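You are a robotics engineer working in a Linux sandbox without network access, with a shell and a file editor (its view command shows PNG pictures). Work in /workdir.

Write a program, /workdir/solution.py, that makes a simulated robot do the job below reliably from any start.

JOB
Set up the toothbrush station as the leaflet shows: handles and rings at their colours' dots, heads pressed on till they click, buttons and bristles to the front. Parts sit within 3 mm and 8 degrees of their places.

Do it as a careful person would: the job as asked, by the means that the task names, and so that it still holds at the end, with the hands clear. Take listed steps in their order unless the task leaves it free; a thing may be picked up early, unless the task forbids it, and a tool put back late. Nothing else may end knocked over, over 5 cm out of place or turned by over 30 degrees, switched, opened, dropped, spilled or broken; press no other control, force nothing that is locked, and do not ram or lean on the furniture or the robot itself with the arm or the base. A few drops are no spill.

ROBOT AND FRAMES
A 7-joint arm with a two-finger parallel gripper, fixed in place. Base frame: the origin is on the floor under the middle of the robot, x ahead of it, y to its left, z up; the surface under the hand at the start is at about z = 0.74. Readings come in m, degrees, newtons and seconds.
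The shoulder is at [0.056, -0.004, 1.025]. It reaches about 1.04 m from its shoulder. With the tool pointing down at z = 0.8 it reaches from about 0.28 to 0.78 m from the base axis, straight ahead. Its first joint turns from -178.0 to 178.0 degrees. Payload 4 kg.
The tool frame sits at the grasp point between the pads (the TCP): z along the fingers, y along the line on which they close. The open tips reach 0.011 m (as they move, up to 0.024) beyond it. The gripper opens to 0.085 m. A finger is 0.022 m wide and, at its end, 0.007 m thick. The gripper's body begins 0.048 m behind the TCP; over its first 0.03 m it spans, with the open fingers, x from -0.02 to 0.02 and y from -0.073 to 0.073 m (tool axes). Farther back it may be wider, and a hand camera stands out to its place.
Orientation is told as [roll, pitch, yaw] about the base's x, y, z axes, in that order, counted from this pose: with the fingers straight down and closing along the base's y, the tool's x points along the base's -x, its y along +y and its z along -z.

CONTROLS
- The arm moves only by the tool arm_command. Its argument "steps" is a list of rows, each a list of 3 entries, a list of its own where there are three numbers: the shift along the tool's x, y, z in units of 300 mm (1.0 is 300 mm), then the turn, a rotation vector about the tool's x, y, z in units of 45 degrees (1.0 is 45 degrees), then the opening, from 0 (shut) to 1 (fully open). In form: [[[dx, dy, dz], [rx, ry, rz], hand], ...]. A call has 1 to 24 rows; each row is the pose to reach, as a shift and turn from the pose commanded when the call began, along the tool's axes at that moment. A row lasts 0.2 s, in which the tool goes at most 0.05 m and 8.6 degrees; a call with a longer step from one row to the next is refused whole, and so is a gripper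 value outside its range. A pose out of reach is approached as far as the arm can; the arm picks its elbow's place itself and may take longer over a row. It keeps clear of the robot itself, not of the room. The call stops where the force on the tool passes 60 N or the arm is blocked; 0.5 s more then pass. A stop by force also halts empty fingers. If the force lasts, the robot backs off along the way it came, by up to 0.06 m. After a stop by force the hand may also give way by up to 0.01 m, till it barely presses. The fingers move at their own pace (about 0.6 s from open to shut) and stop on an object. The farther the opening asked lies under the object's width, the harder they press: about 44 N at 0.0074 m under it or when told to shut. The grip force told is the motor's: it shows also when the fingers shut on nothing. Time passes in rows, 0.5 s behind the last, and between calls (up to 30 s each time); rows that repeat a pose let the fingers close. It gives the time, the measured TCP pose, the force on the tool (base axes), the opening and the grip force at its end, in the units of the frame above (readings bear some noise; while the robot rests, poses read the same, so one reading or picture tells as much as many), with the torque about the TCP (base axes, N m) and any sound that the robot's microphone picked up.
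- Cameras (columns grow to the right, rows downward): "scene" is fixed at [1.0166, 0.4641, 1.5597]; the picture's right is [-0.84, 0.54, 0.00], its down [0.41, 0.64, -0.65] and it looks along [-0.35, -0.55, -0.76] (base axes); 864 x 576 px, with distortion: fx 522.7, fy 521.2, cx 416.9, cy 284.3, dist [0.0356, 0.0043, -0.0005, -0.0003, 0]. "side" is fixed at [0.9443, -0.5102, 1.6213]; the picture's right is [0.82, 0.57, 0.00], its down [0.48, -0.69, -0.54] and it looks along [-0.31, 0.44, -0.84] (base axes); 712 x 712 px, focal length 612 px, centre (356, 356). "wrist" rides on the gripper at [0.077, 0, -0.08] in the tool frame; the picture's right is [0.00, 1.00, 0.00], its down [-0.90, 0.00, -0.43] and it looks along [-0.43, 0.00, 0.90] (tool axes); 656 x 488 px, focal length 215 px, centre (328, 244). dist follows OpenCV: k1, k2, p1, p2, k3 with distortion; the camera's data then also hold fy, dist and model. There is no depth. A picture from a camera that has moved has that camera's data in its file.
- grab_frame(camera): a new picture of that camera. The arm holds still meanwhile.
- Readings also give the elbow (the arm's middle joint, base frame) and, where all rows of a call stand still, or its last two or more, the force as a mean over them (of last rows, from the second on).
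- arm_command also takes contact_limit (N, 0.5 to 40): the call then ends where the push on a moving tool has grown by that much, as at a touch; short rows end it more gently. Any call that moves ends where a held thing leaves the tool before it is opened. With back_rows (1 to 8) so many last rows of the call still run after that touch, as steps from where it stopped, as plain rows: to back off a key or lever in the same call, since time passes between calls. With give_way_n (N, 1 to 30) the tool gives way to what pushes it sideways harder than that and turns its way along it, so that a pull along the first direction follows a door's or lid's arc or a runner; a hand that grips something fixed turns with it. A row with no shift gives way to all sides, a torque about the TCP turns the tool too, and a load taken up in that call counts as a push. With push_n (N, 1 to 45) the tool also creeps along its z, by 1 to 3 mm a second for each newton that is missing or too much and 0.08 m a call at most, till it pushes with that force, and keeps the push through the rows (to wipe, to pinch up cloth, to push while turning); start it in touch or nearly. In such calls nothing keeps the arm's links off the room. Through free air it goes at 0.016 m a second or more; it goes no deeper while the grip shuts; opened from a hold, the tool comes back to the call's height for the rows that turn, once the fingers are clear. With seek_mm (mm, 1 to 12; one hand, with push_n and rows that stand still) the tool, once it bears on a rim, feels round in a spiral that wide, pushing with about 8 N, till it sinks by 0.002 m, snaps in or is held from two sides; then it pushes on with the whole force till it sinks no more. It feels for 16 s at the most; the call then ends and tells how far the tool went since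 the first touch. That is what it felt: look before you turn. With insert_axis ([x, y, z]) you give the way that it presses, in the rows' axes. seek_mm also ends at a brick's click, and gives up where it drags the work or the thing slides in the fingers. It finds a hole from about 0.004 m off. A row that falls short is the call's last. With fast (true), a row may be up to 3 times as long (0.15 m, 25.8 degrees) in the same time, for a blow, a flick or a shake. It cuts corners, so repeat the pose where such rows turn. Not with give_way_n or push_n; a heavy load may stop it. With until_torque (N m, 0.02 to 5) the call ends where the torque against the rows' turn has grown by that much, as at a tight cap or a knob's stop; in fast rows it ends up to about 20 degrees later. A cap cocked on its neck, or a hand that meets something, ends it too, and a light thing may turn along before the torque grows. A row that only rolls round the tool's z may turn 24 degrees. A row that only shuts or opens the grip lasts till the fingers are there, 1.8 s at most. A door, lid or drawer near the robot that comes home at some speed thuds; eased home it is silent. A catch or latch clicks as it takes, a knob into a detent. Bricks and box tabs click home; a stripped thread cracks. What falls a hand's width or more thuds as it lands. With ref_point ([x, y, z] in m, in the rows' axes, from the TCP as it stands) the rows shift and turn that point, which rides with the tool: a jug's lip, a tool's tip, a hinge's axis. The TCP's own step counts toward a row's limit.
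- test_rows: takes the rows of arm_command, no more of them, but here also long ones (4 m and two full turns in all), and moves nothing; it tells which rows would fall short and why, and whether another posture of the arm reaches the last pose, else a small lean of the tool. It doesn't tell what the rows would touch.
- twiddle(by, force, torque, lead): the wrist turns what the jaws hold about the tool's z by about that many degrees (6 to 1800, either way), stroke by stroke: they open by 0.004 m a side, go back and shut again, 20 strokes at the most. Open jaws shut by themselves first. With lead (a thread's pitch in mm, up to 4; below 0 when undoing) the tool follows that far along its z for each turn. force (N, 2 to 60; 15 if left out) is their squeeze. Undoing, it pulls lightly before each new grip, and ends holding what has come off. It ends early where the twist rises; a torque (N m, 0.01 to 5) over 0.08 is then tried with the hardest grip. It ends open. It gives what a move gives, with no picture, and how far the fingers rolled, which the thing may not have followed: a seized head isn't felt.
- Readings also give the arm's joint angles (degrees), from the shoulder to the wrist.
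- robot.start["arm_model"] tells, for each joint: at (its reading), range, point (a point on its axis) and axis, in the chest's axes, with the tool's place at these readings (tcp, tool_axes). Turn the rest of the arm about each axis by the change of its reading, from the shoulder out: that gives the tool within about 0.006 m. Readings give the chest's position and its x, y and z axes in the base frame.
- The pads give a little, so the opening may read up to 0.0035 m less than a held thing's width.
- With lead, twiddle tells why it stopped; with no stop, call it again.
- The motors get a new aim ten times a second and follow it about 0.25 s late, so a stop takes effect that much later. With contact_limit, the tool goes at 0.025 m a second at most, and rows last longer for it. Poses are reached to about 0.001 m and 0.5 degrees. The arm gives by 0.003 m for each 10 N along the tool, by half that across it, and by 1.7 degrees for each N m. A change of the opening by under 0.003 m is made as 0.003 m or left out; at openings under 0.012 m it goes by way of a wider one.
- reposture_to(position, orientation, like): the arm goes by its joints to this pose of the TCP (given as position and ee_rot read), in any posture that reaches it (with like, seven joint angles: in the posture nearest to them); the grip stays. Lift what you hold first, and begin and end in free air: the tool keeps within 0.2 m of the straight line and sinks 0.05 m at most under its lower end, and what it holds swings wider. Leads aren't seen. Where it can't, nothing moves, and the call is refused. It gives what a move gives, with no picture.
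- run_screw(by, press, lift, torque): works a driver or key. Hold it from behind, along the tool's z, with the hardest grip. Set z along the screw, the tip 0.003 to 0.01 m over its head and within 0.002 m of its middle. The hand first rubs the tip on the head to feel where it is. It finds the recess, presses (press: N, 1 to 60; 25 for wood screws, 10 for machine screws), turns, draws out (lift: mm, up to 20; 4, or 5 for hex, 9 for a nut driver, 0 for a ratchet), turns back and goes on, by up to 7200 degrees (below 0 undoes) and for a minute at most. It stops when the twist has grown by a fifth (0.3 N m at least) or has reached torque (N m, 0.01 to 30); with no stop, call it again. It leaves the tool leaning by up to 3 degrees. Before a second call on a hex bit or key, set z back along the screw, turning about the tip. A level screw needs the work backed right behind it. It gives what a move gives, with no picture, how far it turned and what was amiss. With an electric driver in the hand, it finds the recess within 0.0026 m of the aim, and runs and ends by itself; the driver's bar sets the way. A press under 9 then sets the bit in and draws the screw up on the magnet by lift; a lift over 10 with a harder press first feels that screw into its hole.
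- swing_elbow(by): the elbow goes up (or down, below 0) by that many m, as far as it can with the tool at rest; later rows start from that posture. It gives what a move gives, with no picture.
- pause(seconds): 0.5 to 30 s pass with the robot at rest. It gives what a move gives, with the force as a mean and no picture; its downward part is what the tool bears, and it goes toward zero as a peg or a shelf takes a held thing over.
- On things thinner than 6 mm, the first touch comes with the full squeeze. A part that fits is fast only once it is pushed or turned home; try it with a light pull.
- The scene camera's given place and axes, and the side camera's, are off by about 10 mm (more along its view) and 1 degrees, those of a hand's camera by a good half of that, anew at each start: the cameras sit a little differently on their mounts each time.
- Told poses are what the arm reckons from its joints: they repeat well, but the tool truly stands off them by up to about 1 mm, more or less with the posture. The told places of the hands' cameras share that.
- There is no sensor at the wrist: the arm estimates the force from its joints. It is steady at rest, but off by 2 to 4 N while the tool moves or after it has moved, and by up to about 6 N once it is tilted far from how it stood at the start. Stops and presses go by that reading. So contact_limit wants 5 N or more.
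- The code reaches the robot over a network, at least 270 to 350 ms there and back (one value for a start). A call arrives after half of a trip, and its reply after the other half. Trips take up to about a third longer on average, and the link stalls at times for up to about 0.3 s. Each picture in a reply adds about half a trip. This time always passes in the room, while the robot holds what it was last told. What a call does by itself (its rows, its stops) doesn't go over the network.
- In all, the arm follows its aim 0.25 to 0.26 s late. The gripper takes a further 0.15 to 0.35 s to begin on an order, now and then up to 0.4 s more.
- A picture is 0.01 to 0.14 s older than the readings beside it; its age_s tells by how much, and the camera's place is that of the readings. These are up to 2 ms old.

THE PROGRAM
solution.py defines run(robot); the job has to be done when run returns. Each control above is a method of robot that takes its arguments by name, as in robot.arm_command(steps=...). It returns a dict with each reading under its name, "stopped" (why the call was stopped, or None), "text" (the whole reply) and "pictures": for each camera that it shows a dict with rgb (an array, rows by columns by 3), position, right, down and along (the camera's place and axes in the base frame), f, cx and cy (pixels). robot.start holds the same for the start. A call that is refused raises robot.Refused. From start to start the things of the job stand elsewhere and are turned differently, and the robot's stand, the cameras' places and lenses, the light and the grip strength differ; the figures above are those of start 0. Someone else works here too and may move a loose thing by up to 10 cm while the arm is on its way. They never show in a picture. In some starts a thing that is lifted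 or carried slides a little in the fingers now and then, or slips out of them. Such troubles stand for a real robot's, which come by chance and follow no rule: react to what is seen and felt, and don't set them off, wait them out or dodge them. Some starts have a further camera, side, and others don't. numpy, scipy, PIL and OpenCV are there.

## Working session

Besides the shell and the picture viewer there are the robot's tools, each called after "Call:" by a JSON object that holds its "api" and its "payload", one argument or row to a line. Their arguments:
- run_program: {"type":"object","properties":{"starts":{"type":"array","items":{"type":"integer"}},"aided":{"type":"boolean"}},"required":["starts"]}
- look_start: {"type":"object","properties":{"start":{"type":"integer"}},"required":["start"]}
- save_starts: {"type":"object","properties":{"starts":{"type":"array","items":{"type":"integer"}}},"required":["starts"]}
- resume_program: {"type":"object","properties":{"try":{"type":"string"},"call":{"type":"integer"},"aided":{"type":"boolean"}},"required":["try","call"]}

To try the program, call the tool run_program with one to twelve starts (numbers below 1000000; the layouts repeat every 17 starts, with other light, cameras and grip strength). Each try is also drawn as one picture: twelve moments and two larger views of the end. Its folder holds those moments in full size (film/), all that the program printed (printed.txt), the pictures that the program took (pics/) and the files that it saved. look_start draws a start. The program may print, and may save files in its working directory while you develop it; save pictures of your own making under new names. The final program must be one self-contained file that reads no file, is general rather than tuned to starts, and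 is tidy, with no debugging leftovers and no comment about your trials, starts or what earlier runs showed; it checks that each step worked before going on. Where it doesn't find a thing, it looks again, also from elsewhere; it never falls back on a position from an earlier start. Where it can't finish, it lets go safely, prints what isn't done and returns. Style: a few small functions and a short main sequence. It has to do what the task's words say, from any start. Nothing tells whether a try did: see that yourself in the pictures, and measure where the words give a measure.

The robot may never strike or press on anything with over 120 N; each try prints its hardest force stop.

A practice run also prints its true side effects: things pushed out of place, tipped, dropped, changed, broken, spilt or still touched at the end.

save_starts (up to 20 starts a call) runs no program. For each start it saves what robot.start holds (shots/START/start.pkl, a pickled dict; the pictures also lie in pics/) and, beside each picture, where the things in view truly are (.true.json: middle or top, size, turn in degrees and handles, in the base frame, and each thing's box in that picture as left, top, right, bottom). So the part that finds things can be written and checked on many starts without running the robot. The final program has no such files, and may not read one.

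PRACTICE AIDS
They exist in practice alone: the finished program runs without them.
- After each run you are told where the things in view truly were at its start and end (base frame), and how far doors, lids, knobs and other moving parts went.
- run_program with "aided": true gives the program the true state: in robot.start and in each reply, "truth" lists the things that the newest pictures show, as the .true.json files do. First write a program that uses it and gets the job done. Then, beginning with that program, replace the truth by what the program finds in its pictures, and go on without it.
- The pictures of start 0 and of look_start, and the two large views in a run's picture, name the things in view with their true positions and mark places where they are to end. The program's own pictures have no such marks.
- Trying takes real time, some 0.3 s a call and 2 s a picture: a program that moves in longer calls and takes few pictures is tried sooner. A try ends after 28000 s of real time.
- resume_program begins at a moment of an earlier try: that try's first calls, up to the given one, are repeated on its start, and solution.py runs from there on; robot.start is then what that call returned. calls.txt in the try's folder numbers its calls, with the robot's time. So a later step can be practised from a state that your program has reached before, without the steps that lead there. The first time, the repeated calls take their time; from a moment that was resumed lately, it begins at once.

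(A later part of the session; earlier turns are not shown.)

Call:
{"api": "run_program", "payload": {
  "starts": [617,618,619,620,621,622,623,624,625]
}}

```text
start 617: the program ran to its end; ended at 939 s after 567 calls; force stops 0; side effects: none; picture: runs/046_start617/film.png
truly, at the start (base frame, m): drip cup middle [0.69, -0.428, 0.766], turned -9.0 degrees; teal brush handle middle [0.51, -0.333, 0.829], turned 90.0 degrees; teal marker ring middle [0.655, 0.173, 0.752], turned 90.0 degrees; drip cup middle [0.664, -0.326, 0.766], turned -38.0 degrees; pink brush handle middle [0.51, -0.461, 0.829], turned 90.0 degrees; pink marker ring middle [0.655, 0.301, 0.752], turned 90.0 degrees; drip cup middle [0.59, -0.341, 0.766], turned -169.0 degrees; blue brush handle middle [0.51, -0.269, 0.829], turned 90.0 degrees; blue marker ring middle [0.655, 0.109, 0.752], turned 90.0 degrees; drip cup middle [0.678, -0.26, 0.766], turned -133.0 degrees; yellow brush handle middle [0.51, -0.397, 0.829], turned 90.0 degrees; yellow marker ring middle [0.635, 0.223, 0.752], turned -95.0 degrees; mint toothpaste tube middle [0.53, 0.313, 0.811], turned -137.0 degrees; sand timer middle [0.489, 0.188, 0.79], turned -53.0 degrees; brush head middle [0.577, 0.109, 0.784], turned 90.0 degrees; brush head middle [0.577, 0.173, 0.784], turned 90.0 degrees
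truly, at the end (base frame, m): drip cup middle [0.543, 0.004, 0.764], turned 61.0 degrees; teal brush handle middle [0.542, -0.164, 0.831], turned 90.0 degrees; teal marker ring middle [0.542, -0.165, 0.889], turned 51.0 degrees; drip cup middle [0.543, -0.052, 0.764], turned -47.0 degrees; pink brush handle middle [0.542, -0.107, 0.831], turned 89.0 degrees; pink marker ring middle [0.542, -0.107, 0.889], turned 51.0 degrees; drip cup middle [0.543, -0.164, 0.764], turned -151.0 degrees; blue brush handle middle [0.542, -0.052, 0.831], turned 91.0 degrees; blue marker ring middle [0.542, -0.052, 0.889], turned 69.0 degrees; drip cup middle [0.543, -0.107, 0.764], turned -152.0 degrees; yellow brush handle middle [0.543, 0.004, 0.831], turned 92.0 degrees; yellow marker ring middle [0.543, 0.003, 0.889], turned -110.0 degrees; mint toothpaste tube middle [0.604, -0.136, 0.809], turned 90.0 degrees; sand timer middle [0.605, -0.023, 0.788], turned -73.0 degrees; brush head middle [0.545, -0.164, 0.93], turned 90.0 degrees; brush head middle [0.544, -0.107, 0.93], turned 90.0 degrees
Setback with the cup: things are not where they were seen.
The toothbrush station is set up.

start 618: the program ran to its end; ended at 967 s after 580 calls; force stops 0; side effects: none; picture: runs/046_start618/film.png
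truly, at the start (base frame, m): drip cup middle [0.647, -0.458, 0.766], turned 69.0 degrees; teal brush handle middle [0.56, -0.333, 0.829], turned 90.0 degrees; teal marker ring middle [0.705, 0.173, 0.752], turned 90.0 degrees; drip cup middle [0.638, -0.263, 0.766], turned -70.0 degrees; pink brush handle middle [0.56, -0.461, 0.829], turned 90.0 degrees; pink marker ring middle [0.705, 0.301, 0.752], turned 90.0 degrees; drip cup middle [0.657, -0.332, 0.766], turned 41.0 degrees; blue brush handle middle [0.56, -0.269, 0.829], turned 90.0 degrees; blue marker ring middle [0.705, 0.109, 0.752], turned 90.0 degrees; drip cup middle [0.722, -0.265, 0.766], turned 49.0 degrees; yellow brush handle middle [0.56, -0.397, 0.829], turned 90.0 degrees; yellow marker ring middle [0.705, 0.237, 0.752], turned 90.0 degrees; mint toothpaste tube middle [0.549, 0.196, 0.811], turned -154.0 degrees; sand timer middle [0.536, 0.104, 0.79], turned -117.0 degrees; brush head middle [0.627, 0.109, 0.784], turned 90.0 degrees; brush head middle [0.627, 0.173, 0.784], turned 90.0 degrees
truly, at the end (base frame, m): drip cup middle [0.592, -0.052, 0.764], turned 59.0 degrees; teal brush handle middle [0.591, -0.164, 0.831], turned 90.0 degrees; teal marker ring middle [0.591, -0.164, 0.889], turned 58.0 degrees; drip cup middle [0.592, -0.164, 0.764], turned -71.0 degrees; pink brush handle middle [0.592, -0.108, 0.831], turned 90.0 degrees; pink marker ring middle [0.592, -0.108, 0.889], turned 61.0 degrees; drip cup middle [0.592, 0.004, 0.764], turned -115.0 degrees; blue brush handle middle [0.591, -0.052, 0.831], turned 91.0 degrees; blue marker ring middle [0.591, -0.052, 0.889], turned 68.0 degrees; drip cup middle [0.592, -0.108, 0.764], turned 27.0 degrees; yellow brush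 handle middle [0.592, 0.004, 0.831], turned 91.0 degrees; yellow marker ring middle [0.592, 0.004, 0.889], turned 71.0 degrees; mint toothpaste tube middle [0.654, -0.135, 0.809], turned 89.0 degrees; sand timer middle [0.654, -0.024, 0.788], turned -127.0 degrees; brush head middle [0.594, -0.164, 0.93], turned 90.0 degrees; brush head middle [0.594, -0.108, 0.93], turned 90.0 degrees
Setback with the cup: things are not where they were seen.
The toothbrush station is set up.

start 619: the program ran to its end; ended at 959 s after 566 calls; force stops 0; side effects: none; picture: runs/046_start619/film.png
truly, at the start (base frame, m): drip cup middle [0.642, -0.394, 0.766], turned 176.0 degrees; teal brush handle middle [0.581, -0.277, 0.829], turned 94.0 degrees; teal marker ring middle [0.711, 0.214, 0.752], turned 87.0 degrees; drip cup middle [0.704, -0.286, 0.766], turned -160.0 degrees; pink brush handle middle [0.589, -0.405, 0.829], turned 94.0 degrees; pink marker ring middle [0.717, 0.342, 0.752], turned 87.0 degrees; drip cup middle [0.636, -0.331, 0.766], turned 6.0 degrees; blue brush handle middle [0.577, -0.213, 0.829], turned 94.0 degrees; blue marker ring middle [0.708, 0.15, 0.752], turned 87.0 degrees; drip cup middle [0.717, -0.213, 0.766], turned 111.0 degrees; yellow brush handle middle [0.585, -0.341, 0.829], turned 94.0 degrees; yellow marker ring middle [0.699, 0.273, 0.752], turned 104.0 degrees; mint toothpaste tube middle [0.568, 0.237, 0.811], turned 129.0 degrees; sand timer middle [0.553, 0.153, 0.79], turned -66.0 degrees; brush head middle [0.63, 0.154, 0.784], turned 87.0 degrees; brush head middle [0.633, 0.218, 0.784], turned 87.0 degrees
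truly, at the end (base frame, m): drip cup middle [0.592, 0.054, 0.764], turned -114.0 degrees; teal brush handle middle [0.591, -0.114, 0.831], turned 90.0 degrees; teal marker ring middle [0.592, -0.114, 0.889], turned 59.0 degrees; drip cup middle [0.593, -0.058, 0.764], turned 180.0 degrees; pink brush handle middle [0.592, -0.058, 0.831], turned 89.0 degrees; pink marker ring middle [0.591, -0.058, 0.889], turned 47.0 degrees; drip cup middle [0.592, -0.002, 0.764], turned 76.0 degrees; blue brush handle middle [0.591, -0.002, 0.831], turned 90.0 degrees; blue marker ring middle [0.592, -0.002, 0.889], turned 76.0 degrees; drip cup middle [0.592, -0.114, 0.764], turned 121.0 degrees; yellow brush handle middle [0.592, 0.054, 0.831], turned 90.0 degrees; yellow marker ring middle [0.592, 0.054, 0.889], turned 93.0 degrees; mint toothpaste tube middle [0.655, -0.086, 0.809], turned 90.0 degrees; sand timer middle [0.654, 0.027, 0.788], turned -86.0 degrees; brush head middle [0.594, -0.114, 0.93], turned 90.0 degrees; brush head middle [0.594, -0.058, 0.93], turned 90.0 degrees
Setback with the cup: the arm stopped on its way (stopped in row 4: the held thing left the tool; the commanded pose is now the measured one).
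The toothbrush station is set up.

start 620: the program ran to its end; ended at 856 s after 525 calls; force stops 0; side effects: none; picture: runs/046_start620/film.png
truly, at the start (base frame, m): drip cup middle [0.645, -0.396, 0.766], turned 12.0 degrees; teal brush handle middle [0.56, -0.283, 0.829], turned 90.0 degrees; teal marker ring middle [0.696, 0.204, 0.752], turned -24.0 degrees; drip cup middle [0.61, -0.338, 0.766], turned 90.0 degrees; pink brush handle middle [0.56, -0.411, 0.829], turned 90.0 degrees; pink marker ring middle [0.715, 0.348, 0.752], turned 90.0 degrees; drip cup middle [0.726, -0.34, 0.766], turned -99.0 degrees; blue brush handle middle [0.56, -0.219, 0.829], turned 90.0 degrees; blue marker ring middle [0.717, 0.156, 0.752], turned 90.0 degrees; drip cup middle [0.725, -0.213, 0.766], turned 30.0 degrees; yellow brush handle middle [0.56, -0.347, 0.829], turned 90.0 degrees; yellow marker ring middle [0.701, 0.28, 0.752], turned -169.0 degrees; mint toothpaste tube middle [0.583, 0.354, 0.811], turned -11.0 degrees; sand timer middle [0.532, 0.326, 0.79], turned -12.0 degrees; brush head middle [0.639, 0.155, 0.784], turned 90.0 degrees; brush head middle [0.639, 0.219, 0.784], turned 90.0 degrees
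truly, at the end (base frame, m): drip cup middle [0.593, -0.058, 0.764], turned 2.0 degrees; teal brush handle middle [0.592, -0.114, 0.831], turned 90.0 degrees; teal marker ring middle [0.593, -0.114, 0.889], turned -51.0 degrees; drip cup middle [0.594, 0.054, 0.764], turned 100.0 degrees; pink brush handle middle [0.592, -0.058, 0.831], turned 90.0 degrees; pink marker ring middle [0.592, -0.058, 0.889], turned 52.0 degrees; drip cup middle [0.593, -0.003, 0.764], turned -28.0 degrees; blue brush handle middle [0.592, -0.002, 0.831], turned 90.0 degrees; blue marker ring middle [0.592, -0.003, 0.889], turned 79.0 degrees; drip cup middle [0.593, -0.114, 0.764], turned 40.0 degrees; yellow brush handle middle [0.593, 0.053, 0.831], turned 91.0 degrees; yellow marker ring middle [0.593, 0.054, 0.889], turned -138.0 degrees; mint toothpaste tube middle [0.653, -0.085, 0.809], turned -90.0 degrees; sand timer middle [0.654, 0.027, 0.788], turned -42.0 degrees; brush head middle [0.595, -0.114, 0.93], turned 91.0 degrees; brush head middle [0.595, -0.058, 0.93], turned 90.0 degrees
The toothbrush station is set up.

start 621: the program ran to its end; ended at 889 s after 553 calls; force stops 0; side effects: none; picture: runs/046_start621/film.png
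truly, at the start (base frame, m): drip cup middle [0.635, -0.261, 0.766], turned 90.0 degrees; teal brush handle middle [0.51, -0.133, 0.829], turned 90.0 degrees; teal marker ring middle [0.647, 0.393, 0.752], turned -163.0 degrees; drip cup middle [0.596, -0.182, 0.766], turned -87.0 degrees; pink brush handle middle [0.51, -0.261, 0.829], turned 90.0 degrees; pink marker ring middle [0.655, 0.501, 0.752], turned 90.0 degrees; drip cup middle [0.672, -0.103, 0.766], turned -115.0 degrees; blue brush handle middle [0.51, -0.069, 0.829], turned 90.0 degrees; blue marker ring middle [0.636, 0.316, 0.752], turned -102.0 degrees; drip cup middle [0.687, -0.255, 0.766], turned -93.0 degrees; yellow brush handle middle [0.51, -0.197, 0.829], turned 90.0 degrees; yellow marker ring middle [0.64, 0.44, 0.752], turned -87.0 degrees; mint toothpaste tube middle [0.509, 0.409, 0.811], turned -23.0 degrees; sand timer middle [0.495, 0.455, 0.79], turned 90.0 degrees; brush head middle [0.577, 0.309, 0.784], turned 90.0 degrees; brush head middle [0.577, 0.373, 0.784], turned 90.0 degrees
truly, at the end (base frame, m): drip cup middle [0.543, 0.148, 0.764], turned 150.0 degrees; teal brush handle middle [0.541, 0.036, 0.831], turned 90.0 degrees; teal marker ring middle [0.542, 0.036, 0.889], turned 116.0 degrees; drip cup middle [0.542, 0.092, 0.764], turned -28.0 degrees; pink brush handle middle [0.541, 0.091, 0.831], turned 91.0 degrees; pink marker ring middle [0.541, 0.091, 0.889], turned 59.0 degrees; drip cup middle [0.542, 0.037, 0.764], turned -104.0 degrees; blue brush handle middle [0.542, 0.148, 0.831], turned 89.0 degrees; blue marker ring middle [0.542, 0.149, 0.889], turned -82.0 degrees; drip cup middle [0.543, 0.204, 0.764], turned -33.0 degrees; yellow brush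 handle middle [0.544, 0.205, 0.831], turned 90.0 degrees; yellow marker ring middle [0.543, 0.205, 0.889], turned -78.0 degrees; mint toothpaste tube middle [0.605, 0.063, 0.809], turned 90.0 degrees; sand timer middle [0.604, 0.176, 0.788], turned 29.0 degrees; brush head middle [0.544, 0.036, 0.93], turned 89.0 degrees; brush head middle [0.544, 0.091, 0.93], turned 90.0 degrees
The toothbrush station is set up.

start 622: the program ran to its end; ended at 906 s after 539 calls; force stops 0; side effects: none; picture: runs/046_start622/film.png
truly, at the start (base frame, m): drip cup middle [0.671, -0.206, 0.766], turned 150.0 degrees; teal brush handle middle [0.56, -0.283, 0.829], turned 90.0 degrees; teal marker ring middle [0.709, 0.234, 0.752], turned 89.0 degrees; drip cup middle [0.733, -0.338, 0.766], turned -96.0 degrees; pink brush handle middle [0.56, -0.411, 0.829], turned 90.0 degrees; pink marker ring middle [0.712, 0.362, 0.752], turned 89.0 degrees; drip cup middle [0.621, -0.362, 0.766], turned 117.0 degrees; blue brush handle middle [0.56, -0.219, 0.829], turned 90.0 degrees; blue marker ring middle [0.708, 0.17, 0.752], turned 89.0 degrees; drip cup middle [0.614, -0.294, 0.766], turned -114.0 degrees; yellow brush handle middle [0.56, -0.347, 0.829], turned 90.0 degrees; yellow marker ring middle [0.71, 0.298, 0.752], turned 89.0 degrees; mint toothpaste tube middle [0.573, 0.247, 0.811], turned -65.0 degrees; sand timer middle [0.565, 0.351, 0.79], turned -78.0 degrees; brush head middle [0.63, 0.172, 0.784], turned 89.0 degrees; brush head middle [0.632, 0.236, 0.784], turned 89.0 degrees
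truly, at the end (base frame, m): drip cup middle [0.593, -0.114, 0.764], turned 160.0 degrees; teal brush handle middle [0.592, -0.113, 0.831], turned 90.0 degrees; teal marker ring middle [0.592, -0.113, 0.889], turned 107.0 degrees; drip cup middle [0.592, 0.053, 0.764], turned -25.0 degrees; pink brush handle middle [0.592, -0.058, 0.831], turned 90.0 degrees; pink marker ring middle [0.592, -0.058, 0.889], turned 50.0 degrees; drip cup middle [0.593, -0.058, 0.764], turned 37.0 degrees; blue brush handle middle [0.591, -0.002, 0.831], turned 90.0 degrees; blue marker ring middle [0.591, -0.003, 0.889], turned 73.0 degrees; drip cup middle [0.592, -0.002, 0.764], turned -103.0 degrees; yellow brush handle middle [0.591, 0.053, 0.831], turned 91.0 degrees; yellow marker ring middle [0.591, 0.053, 0.889], turned 81.0 degrees; mint toothpaste tube middle [0.655, -0.085, 0.809], turned 89.0 degrees; sand timer middle [0.654, 0.027, 0.788], turned -108.0 degrees; brush head middle [0.595, -0.113, 0.93], turned 90.0 degrees; brush head middle [0.594, -0.058, 0.93], turned 90.0 degrees
The toothbrush station is set up.

start 623: the program ran to its end; ended at 1336 s after 771 calls; force stops 0; side effects: none; picture: runs/046_start623/film.png
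truly, at the start (base frame, m): drip cup middle [0.596, -0.259, 0.766], turned -95.0 degrees; teal brush handle middle [0.547, -0.322, 0.829], turned 90.0 degrees; teal marker ring middle [0.657, 0.179, 0.752], turned 165.0 degrees; drip cup middle [0.671, -0.387, 0.766], turned 90.0 degrees; pink brush handle middle [0.546, -0.45, 0.829], turned 90.0 degrees; pink marker ring middle [0.661, 0.289, 0.752], turned 89.0 degrees; drip cup middle [0.604, -0.422, 0.766], turned 6.0 degrees; blue brush handle middle [0.547, -0.258, 0.829], turned 90.0 degrees; blue marker ring middle [0.659, 0.097, 0.752], turned 89.0 degrees; drip cup middle [0.619, -0.369, 0.766], turned 170.0 degrees; yellow brush handle middle [0.546, -0.386, 0.829], turned 90.0 degrees; yellow marker ring middle [0.661, 0.225, 0.752], turned 89.0 degrees; mint toothpaste tube middle [0.521, 0.167, 0.811], turned 84.0 degrees; sand timer middle [0.524, 0.22, 0.79], turned 139.0 degrees; brush head middle [0.582, 0.097, 0.784], turned 89.0 degrees; brush head middle [0.582, 0.161, 0.784], turned 89.0 degrees
truly, at the end (base frame, m): drip cup middle [0.542, -0.052, 0.764], turned -135.0 degrees; teal brush handle middle [0.543, -0.164, 0.831], turned 90.0 degrees; teal marker ring middle [0.543, -0.165, 0.889], turned -165.0 degrees; drip cup middle [0.543, -0.108, 0.764], turned 80.0 degrees; pink brush handle middle [0.543, -0.108, 0.831], turned 90.0 degrees; pink marker ring middle [0.543, -0.109, 0.889], turned 51.0 degrees; drip cup middle [0.543, 0.004, 0.764], turned 56.0 degrees; blue brush handle middle [0.542, -0.052, 0.831], turned 90.0 degrees; blue marker ring middle [0.542, -0.052, 0.889], turned 65.0 degrees; drip cup middle [0.544, -0.164, 0.764], turned 120.0 degrees; yellow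 brush handle middle [0.542, 0.004, 0.831], turned 90.0 degrees; yellow marker ring middle [0.542, 0.004, 0.889], turned 70.0 degrees; mint toothpaste tube middle [0.604, -0.136, 0.809], turned -91.0 degrees; sand timer middle [0.605, -0.025, 0.788], turned 79.0 degrees; brush head middle [0.546, -0.164, 0.93], turned 90.0 degrees; brush head middle [0.545, -0.108, 0.93], turned 90.0 degrees
Setback with the head: the fingers are empty.
The toothbrush station is set up.

start 624: the program ran to its end; ended at 4582 s after 2053 calls; force stops 0; side effects: none; picture: runs/046_start624/film.png
truly, at the start (base frame, m): drip cup middle [0.233, -0.65, 0.766], turned 30.0 degrees; teal brush handle middle [0.267, -0.525, 0.829], turned 45.0 degrees; teal marker ring middle [0.727, -0.27, 0.752], turned 45.0 degrees; drip cup middle [0.318, -0.701, 0.766], turned -133.0 degrees; pink brush handle middle [0.176, -0.616, 0.829], turned 45.0 degrees; pink marker ring middle [0.817, -0.179, 0.752], turned 45.0 degrees; drip cup middle [0.384, -0.628, 0.766], turned 147.0 degrees; blue brush handle middle [0.312, -0.48, 0.829], turned 45.0 degrees; blue marker ring middle [0.661, -0.309, 0.752], turned -104.0 degrees; drip cup middle [0.432, -0.599, 0.766], turned -49.0 degrees; yellow brush handle middle [0.222, -0.571, 0.829], turned 45.0 degrees; yellow marker ring middle [0.755, -0.229, 0.752], turned 149.0 degrees; mint toothpaste tube middle [0.638, -0.14, 0.811], turned -50.0 degrees; sand timer middle [0.722, -0.112, 0.79], turned -152.0 degrees; brush head middle [0.627, -0.26, 0.784], turned 45.0 degrees; brush head middle [0.672, -0.215, 0.784], turned 45.0 degrees
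truly, at the end (base frame, m): drip cup middle [0.41, -0.429, 0.764], turned 50.0 degrees; teal brush handle middle [0.41, -0.429, 0.831], turned 45.0 degrees; teal marker ring middle [0.41, -0.43, 0.889], turned 17.0 degrees; drip cup middle [0.45, -0.389, 0.764], turned -73.0 degrees; pink brush handle middle [0.449, -0.389, 0.831], turned 45.0 degrees; pink marker ring middle [0.817, -0.179, 0.752], turned 45.0 degrees; drip cup middle [0.528, -0.311, 0.764], turned -152.0 degrees; blue brush handle middle [0.489, -0.35, 0.831], turned 46.0 degrees; blue marker ring middle [0.45, -0.39, 0.889], turned -120.0 degrees; drip cup middle [0.489, -0.35, 0.764], turned 1.0 degrees; yellow brush handle middle [0.528, -0.311, 0.831], turned 46.0 degrees; yellow marker ring middle [0.755, -0.229, 0.752], turned 149.0 degrees; mint toothpaste tube middle [0.638, -0.14, 0.811], turned -50.0 degrees; sand timer middle [0.722, -0.112, 0.79], turned -152.0 degrees; brush head middle [0.627, -0.26, 0.784], turned 45.0 degrees; brush head middle [0.672, -0.215, 0.784], turned 45.0 degrees
Setback with the cup: it is not found, or there is no room to grip it.
Setback with the cup: things are not where they were seen.
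Setback with the cup: it is not found, or there is no room to grip it.
Setback with the cup: it is not found, or there is no room to grip it.
Setback with the cup: it is not found, or there is no room to grip it.
Setback with the cup: things are not where they were seen.
Setback with the cup: it is not found, or there is no room to grip it.
Setback with the cup: it is not found, or there is no room to grip it.
Setback with the blue ring: things are not where they were seen.
Setback with the blue ring: the fingers did not close on it properly.
Setback with the blue ring: it is not found, or there is no room to grip it.
Setback with the blue ring: it is not found, or there is no room to grip it.
Setback with the blue ring: it is not found, or there is no room to grip it.
Setback with the blue ring: it is not found, or there is no room to grip it.
Setback with the blue ring: it is not found, or there is no room to grip it.
Setback with the blue ring: it is not found, or there is no room to grip it.
Setback with the blue ring: it is not found, or there is no room to grip it.
Setback with the blue ring: it is not found, or there is no room to grip it.
Setback with the blue ring: it is not found, or there is no room to grip it.
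Setback with the blue ring: it is not found, or there is no room to grip it.
Stopping, as the blue ring could not be put in place. Not in place: blue ring, yellow ring, head, head, head, head, timer, tube.

start 625: the program ran to its end; ended at 869 s after 552 calls; force stops 0; side effects: none; picture: runs/046_start625/film.png
truly, at the start (base frame, m): drip cup middle [0.688, -0.443, 0.766], turned -95.0 degrees; teal brush handle middle [0.529, -0.325, 0.829], turned 88.0 degrees; teal marker ring middle [0.662, 0.182, 0.752], turned 90.0 degrees; drip cup middle [0.577, -0.334, 0.766], turned 84.0 degrees; pink brush handle middle [0.524, -0.453, 0.829], turned 88.0 degrees; pink marker ring middle [0.645, 0.307, 0.752], turned 102.0 degrees; drip cup middle [0.586, -0.393, 0.766], turned -40.0 degrees; blue brush handle middle [0.531, -0.261, 0.829], turned 88.0 degrees; blue marker ring middle [0.647, 0.136, 0.752], turned -123.0 degrees; drip cup middle [0.685, -0.289, 0.766], turned -19.0 degrees; yellow brush handle middle [0.526, -0.389, 0.829], turned 88.0 degrees; yellow marker ring middle [0.662, 0.246, 0.752], turned 90.0 degrees; mint toothpaste tube middle [0.502, 0.165, 0.811], turned 90.0 degrees; sand timer middle [0.506, 0.107, 0.79], turned 88.0 degrees; brush head middle [0.584, 0.118, 0.784], turned 90.0 degrees; brush head middle [0.584, 0.182, 0.784], turned 90.0 degrees
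truly, at the end (base frame, m): drip cup middle [0.543, 0.004, 0.764], turned -14.0 degrees; teal brush handle middle [0.542, -0.164, 0.831], turned 90.0 degrees; teal marker ring middle [0.542, -0.164, 0.889], turned 51.0 degrees; drip cup middle [0.543, -0.052, 0.764], turned -156.0 degrees; pink brush handle middle [0.541, -0.108, 0.831], turned 89.0 degrees; pink marker ring middle [0.541, -0.108, 0.889], turned 62.0 degrees; drip cup middle [0.543, -0.164, 0.764], turned -20.0 degrees; blue brush handle middle [0.543, -0.051, 0.831], turned 90.0 degrees; blue marker ring middle [0.542, -0.051, 0.889], turned -114.0 degrees; drip cup middle [0.542, -0.108, 0.764], turned -39.0 degrees; yellow brush handle middle [0.542, 0.004, 0.831], turned 91.0 degrees; yellow marker ring middle [0.542, 0.004, 0.889], turned 71.0 degrees; mint toothpaste tube middle [0.604, -0.135, 0.809], turned -91.0 degrees; sand timer middle [0.604, -0.024, 0.788], turned 28.0 degrees; brush head middle [0.544, -0.164, 0.93], turned 88.0 degrees; brush head middle [0.544, -0.108, 0.93], turned 90.0 degrees
The toothbrush station is set up.
```

```bash
cd /workdir; ls; ls runs | tail -20
```

```text
__pycache__
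dev
pics
runs
shots
solution.py
solution_013.py
solution_027.py
solution_031.py
solution_039.py
solution_046.py
src
src_012
src_013
src_016
src_021
src_027
src_031
src_034
src_035
src_039
src_046
start0
v
040_start611
040_start612
040_start613
040_start614
040_start615
040_start616
041_start612
042_start612
043_start612
044_start612
045_start500
046_start617
046_start618
046_start619
046_start620
046_start621
046_start622
046_start623
046_start624
046_start625
## 017 findings: real slip-outs in 3 of 6 (near the pick, first 430 mm), 6/7 recovered. Dead tries all died in a survey -> suspect OOM (12 procs in 4 GB). dev/replay.py RUN maxcalls = offline replay w/ RSS.
##  fails: ring fell home (false strays first); 'arm does not get there' in survey after stand_up (start0 c1107); lying tube grip width (start9); cocked cup (start5); handle near/under leaflet (3, 8, 12)
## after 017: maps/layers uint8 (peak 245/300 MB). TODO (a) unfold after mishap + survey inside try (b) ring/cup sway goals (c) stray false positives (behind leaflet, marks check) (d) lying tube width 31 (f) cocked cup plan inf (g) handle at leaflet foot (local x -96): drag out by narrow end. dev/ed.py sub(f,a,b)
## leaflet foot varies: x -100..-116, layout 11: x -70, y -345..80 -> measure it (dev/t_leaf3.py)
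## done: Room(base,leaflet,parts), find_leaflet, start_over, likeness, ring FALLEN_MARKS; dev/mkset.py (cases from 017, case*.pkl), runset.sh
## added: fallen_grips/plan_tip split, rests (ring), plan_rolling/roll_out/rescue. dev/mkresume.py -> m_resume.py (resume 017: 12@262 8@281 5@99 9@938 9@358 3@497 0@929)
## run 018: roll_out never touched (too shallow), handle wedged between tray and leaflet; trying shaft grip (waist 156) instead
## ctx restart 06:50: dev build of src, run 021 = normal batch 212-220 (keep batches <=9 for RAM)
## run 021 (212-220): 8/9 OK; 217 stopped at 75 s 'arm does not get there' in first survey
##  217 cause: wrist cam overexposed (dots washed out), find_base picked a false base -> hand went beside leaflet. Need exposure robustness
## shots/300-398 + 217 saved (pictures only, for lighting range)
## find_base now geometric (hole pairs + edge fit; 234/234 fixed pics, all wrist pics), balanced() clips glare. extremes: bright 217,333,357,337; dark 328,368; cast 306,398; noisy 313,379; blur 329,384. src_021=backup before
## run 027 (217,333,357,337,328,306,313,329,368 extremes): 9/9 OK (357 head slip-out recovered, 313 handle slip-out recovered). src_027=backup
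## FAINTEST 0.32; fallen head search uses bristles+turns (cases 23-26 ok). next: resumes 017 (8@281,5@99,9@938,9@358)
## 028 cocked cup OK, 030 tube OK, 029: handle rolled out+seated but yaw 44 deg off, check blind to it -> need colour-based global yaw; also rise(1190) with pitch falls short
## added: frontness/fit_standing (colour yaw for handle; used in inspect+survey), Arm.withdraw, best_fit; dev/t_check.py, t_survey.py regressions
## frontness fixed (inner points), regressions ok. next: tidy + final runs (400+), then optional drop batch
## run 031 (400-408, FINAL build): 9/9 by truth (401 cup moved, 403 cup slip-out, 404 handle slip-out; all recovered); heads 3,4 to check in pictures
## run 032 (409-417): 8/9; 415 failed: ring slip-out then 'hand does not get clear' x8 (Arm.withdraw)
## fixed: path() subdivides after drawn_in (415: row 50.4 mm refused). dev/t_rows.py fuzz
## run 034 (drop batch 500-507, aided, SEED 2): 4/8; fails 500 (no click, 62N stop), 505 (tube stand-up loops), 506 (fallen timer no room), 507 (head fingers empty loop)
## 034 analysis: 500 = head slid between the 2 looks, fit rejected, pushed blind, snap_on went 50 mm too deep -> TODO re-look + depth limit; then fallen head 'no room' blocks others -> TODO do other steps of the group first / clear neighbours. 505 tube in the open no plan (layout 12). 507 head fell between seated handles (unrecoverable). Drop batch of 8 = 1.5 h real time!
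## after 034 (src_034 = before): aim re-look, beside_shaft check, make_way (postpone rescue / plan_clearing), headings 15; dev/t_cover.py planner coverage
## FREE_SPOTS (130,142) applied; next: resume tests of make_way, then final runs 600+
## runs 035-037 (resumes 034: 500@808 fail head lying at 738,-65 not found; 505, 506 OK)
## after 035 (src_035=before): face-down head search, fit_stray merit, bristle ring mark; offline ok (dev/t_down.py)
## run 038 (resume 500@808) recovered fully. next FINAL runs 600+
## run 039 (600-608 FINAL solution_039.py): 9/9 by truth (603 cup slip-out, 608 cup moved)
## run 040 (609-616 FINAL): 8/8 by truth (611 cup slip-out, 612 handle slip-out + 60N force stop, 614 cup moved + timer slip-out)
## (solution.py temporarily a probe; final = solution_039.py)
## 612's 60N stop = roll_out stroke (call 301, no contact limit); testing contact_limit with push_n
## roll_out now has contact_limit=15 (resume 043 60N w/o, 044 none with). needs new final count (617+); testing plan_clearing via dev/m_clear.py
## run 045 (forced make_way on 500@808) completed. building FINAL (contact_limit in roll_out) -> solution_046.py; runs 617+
```

```bash
cd /workdir; cat runs/046_start624/printed.txt; ls runs/046_start624; ls runs/046_start624/pics | wc -l; wc -l src/*; ls dev
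```

```text
Setback with the cup: it is not found, or there is no room to grip it.
Setback with the cup: things are not where they were seen.
Setback with the cup: it is not found, or there is no room to grip it.
Setback with the cup: it is not found, or there is no room to grip it.
Setback with the cup: it is not found, or there is no room to grip it.
Setback with the cup: things are not where they were seen.
Setback with the cup: it is not found, or there is no room to grip it.
Setback with the cup: it is not found, or there is no room to grip it.
Setback with the blue ring: things are not where they were seen.
Setback with the blue ring: the fingers did not close on it properly.
Setback with the blue ring: it is not found, or there is no room to grip it.
Setback with the blue ring: it is not found, or there is no room to grip it.
Setback with the blue ring: it is not found, or there is no room to grip it.
Setback with the blue ring: it is not found, or there is no room to grip it.
Setback with the blue ring: it is not found, or there is no room to grip it.
Setback with the blue ring: it is not found, or there is no room to grip it.
Setback with the blue ring: it is not found, or there is no room to grip it.
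Setback with the blue ring: it is not found, or there is no room to grip it.
Setback with the blue ring: it is not found, or there is no room to grip it.
Setback with the blue ring: it is not found, or there is no room to grip it.
Stopping, as the blue ring could not be put in place. Not in place: blue ring, yellow ring, head, head, head, head, timer, tube.
calls.txt
film
film.png
pics
printed.txt
solution.py
1464
  127 src/a_geometry.py
  190 src/b_parts.py
  176 src/c_hand.py
  209 src/d_view.py
   54 src/e_base.py
  210 src/f_find.py
  202 src/g_plan.py
  111 src/h_bench.py
  234 src/i_steps.py
   43 src/z_main.py
 1556 total
after.txt
arm0.py
before.txt
build.sh
case0.pkl
case1.pkl
case10.pkl
case11.pkl
case12.pkl
case13.pkl
case14.pkl
case15.pkl
case16.pkl
case17.pkl
case18.pkl
case19.pkl
case2.pkl
case20.pkl
case21.pkl
case22.pkl
case23.pkl
case24.pkl
case25.pkl
case26.pkl
case3.pkl
case4.pkl
case5.pkl
case6.pkl
case7.pkl
case8.pkl
case9.pkl
col0.py
drop.py
ed.py
ends.py
fallen0.pkl
fallen4.pkl
fallen6.pkl
fallen7.pkl
fit0.py
fit1.py
fit2.py
g.py
hand0.py
hook.py
layout0.pkl
layout1.pkl
layout10.pkl
layout11.pkl
layout12.pkl
layout13.pkl
layout14.pkl
layout15.pkl
layout16.pkl
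layout2.pkl
layout3.pkl
layout4.pkl
layout5.pkl
layout6.pkl
layout7.pkl
layout8.pkl
layout9.pkl
layouts.pkl
lib.py
light.npy
lint.py
m1.npy
m14_0.npy
m14_1.npy
m14_2.npy
m_106.py
m_clear.py
m_drops.py
m_party.py
m_resume.py
m_roll.py
m_stroke.py
m_why.py
main_phys.py
main_phys2.py
main_survey.py
mk_layouts.py
mklay.py
mkresume.py
mkset.py
o1.txt
o2.txt
o3.txt
pic.py
rect.py
rep.py
replay.py
runset.sh
shares.py
sheet.py
stats.py
t_216.py
t_25.py
t_29.py
t_505.py
t_all.py
t_base.py
t_base2.py
t_base3.py
t_blur.py
t_case.py
t_check.py
t_cover.py
t_dims.py
t_down.py
t_exp.py
t_fallen.py
t_false.py
t_find.py
t_front.py
t_h.py
t_held.py
t_leaf.py
t_leaf2.py
t_leaf3.py
t_light.py
t_marks.py
t_miss.py
t_open.py
t_over.py
t_plan.py
t_ring.py
t_rows.py
t_survey.py
t_timer.py
t_tip.py
t_truth.py
t_x.py
top.py
tune.py
x_fallen.py
```

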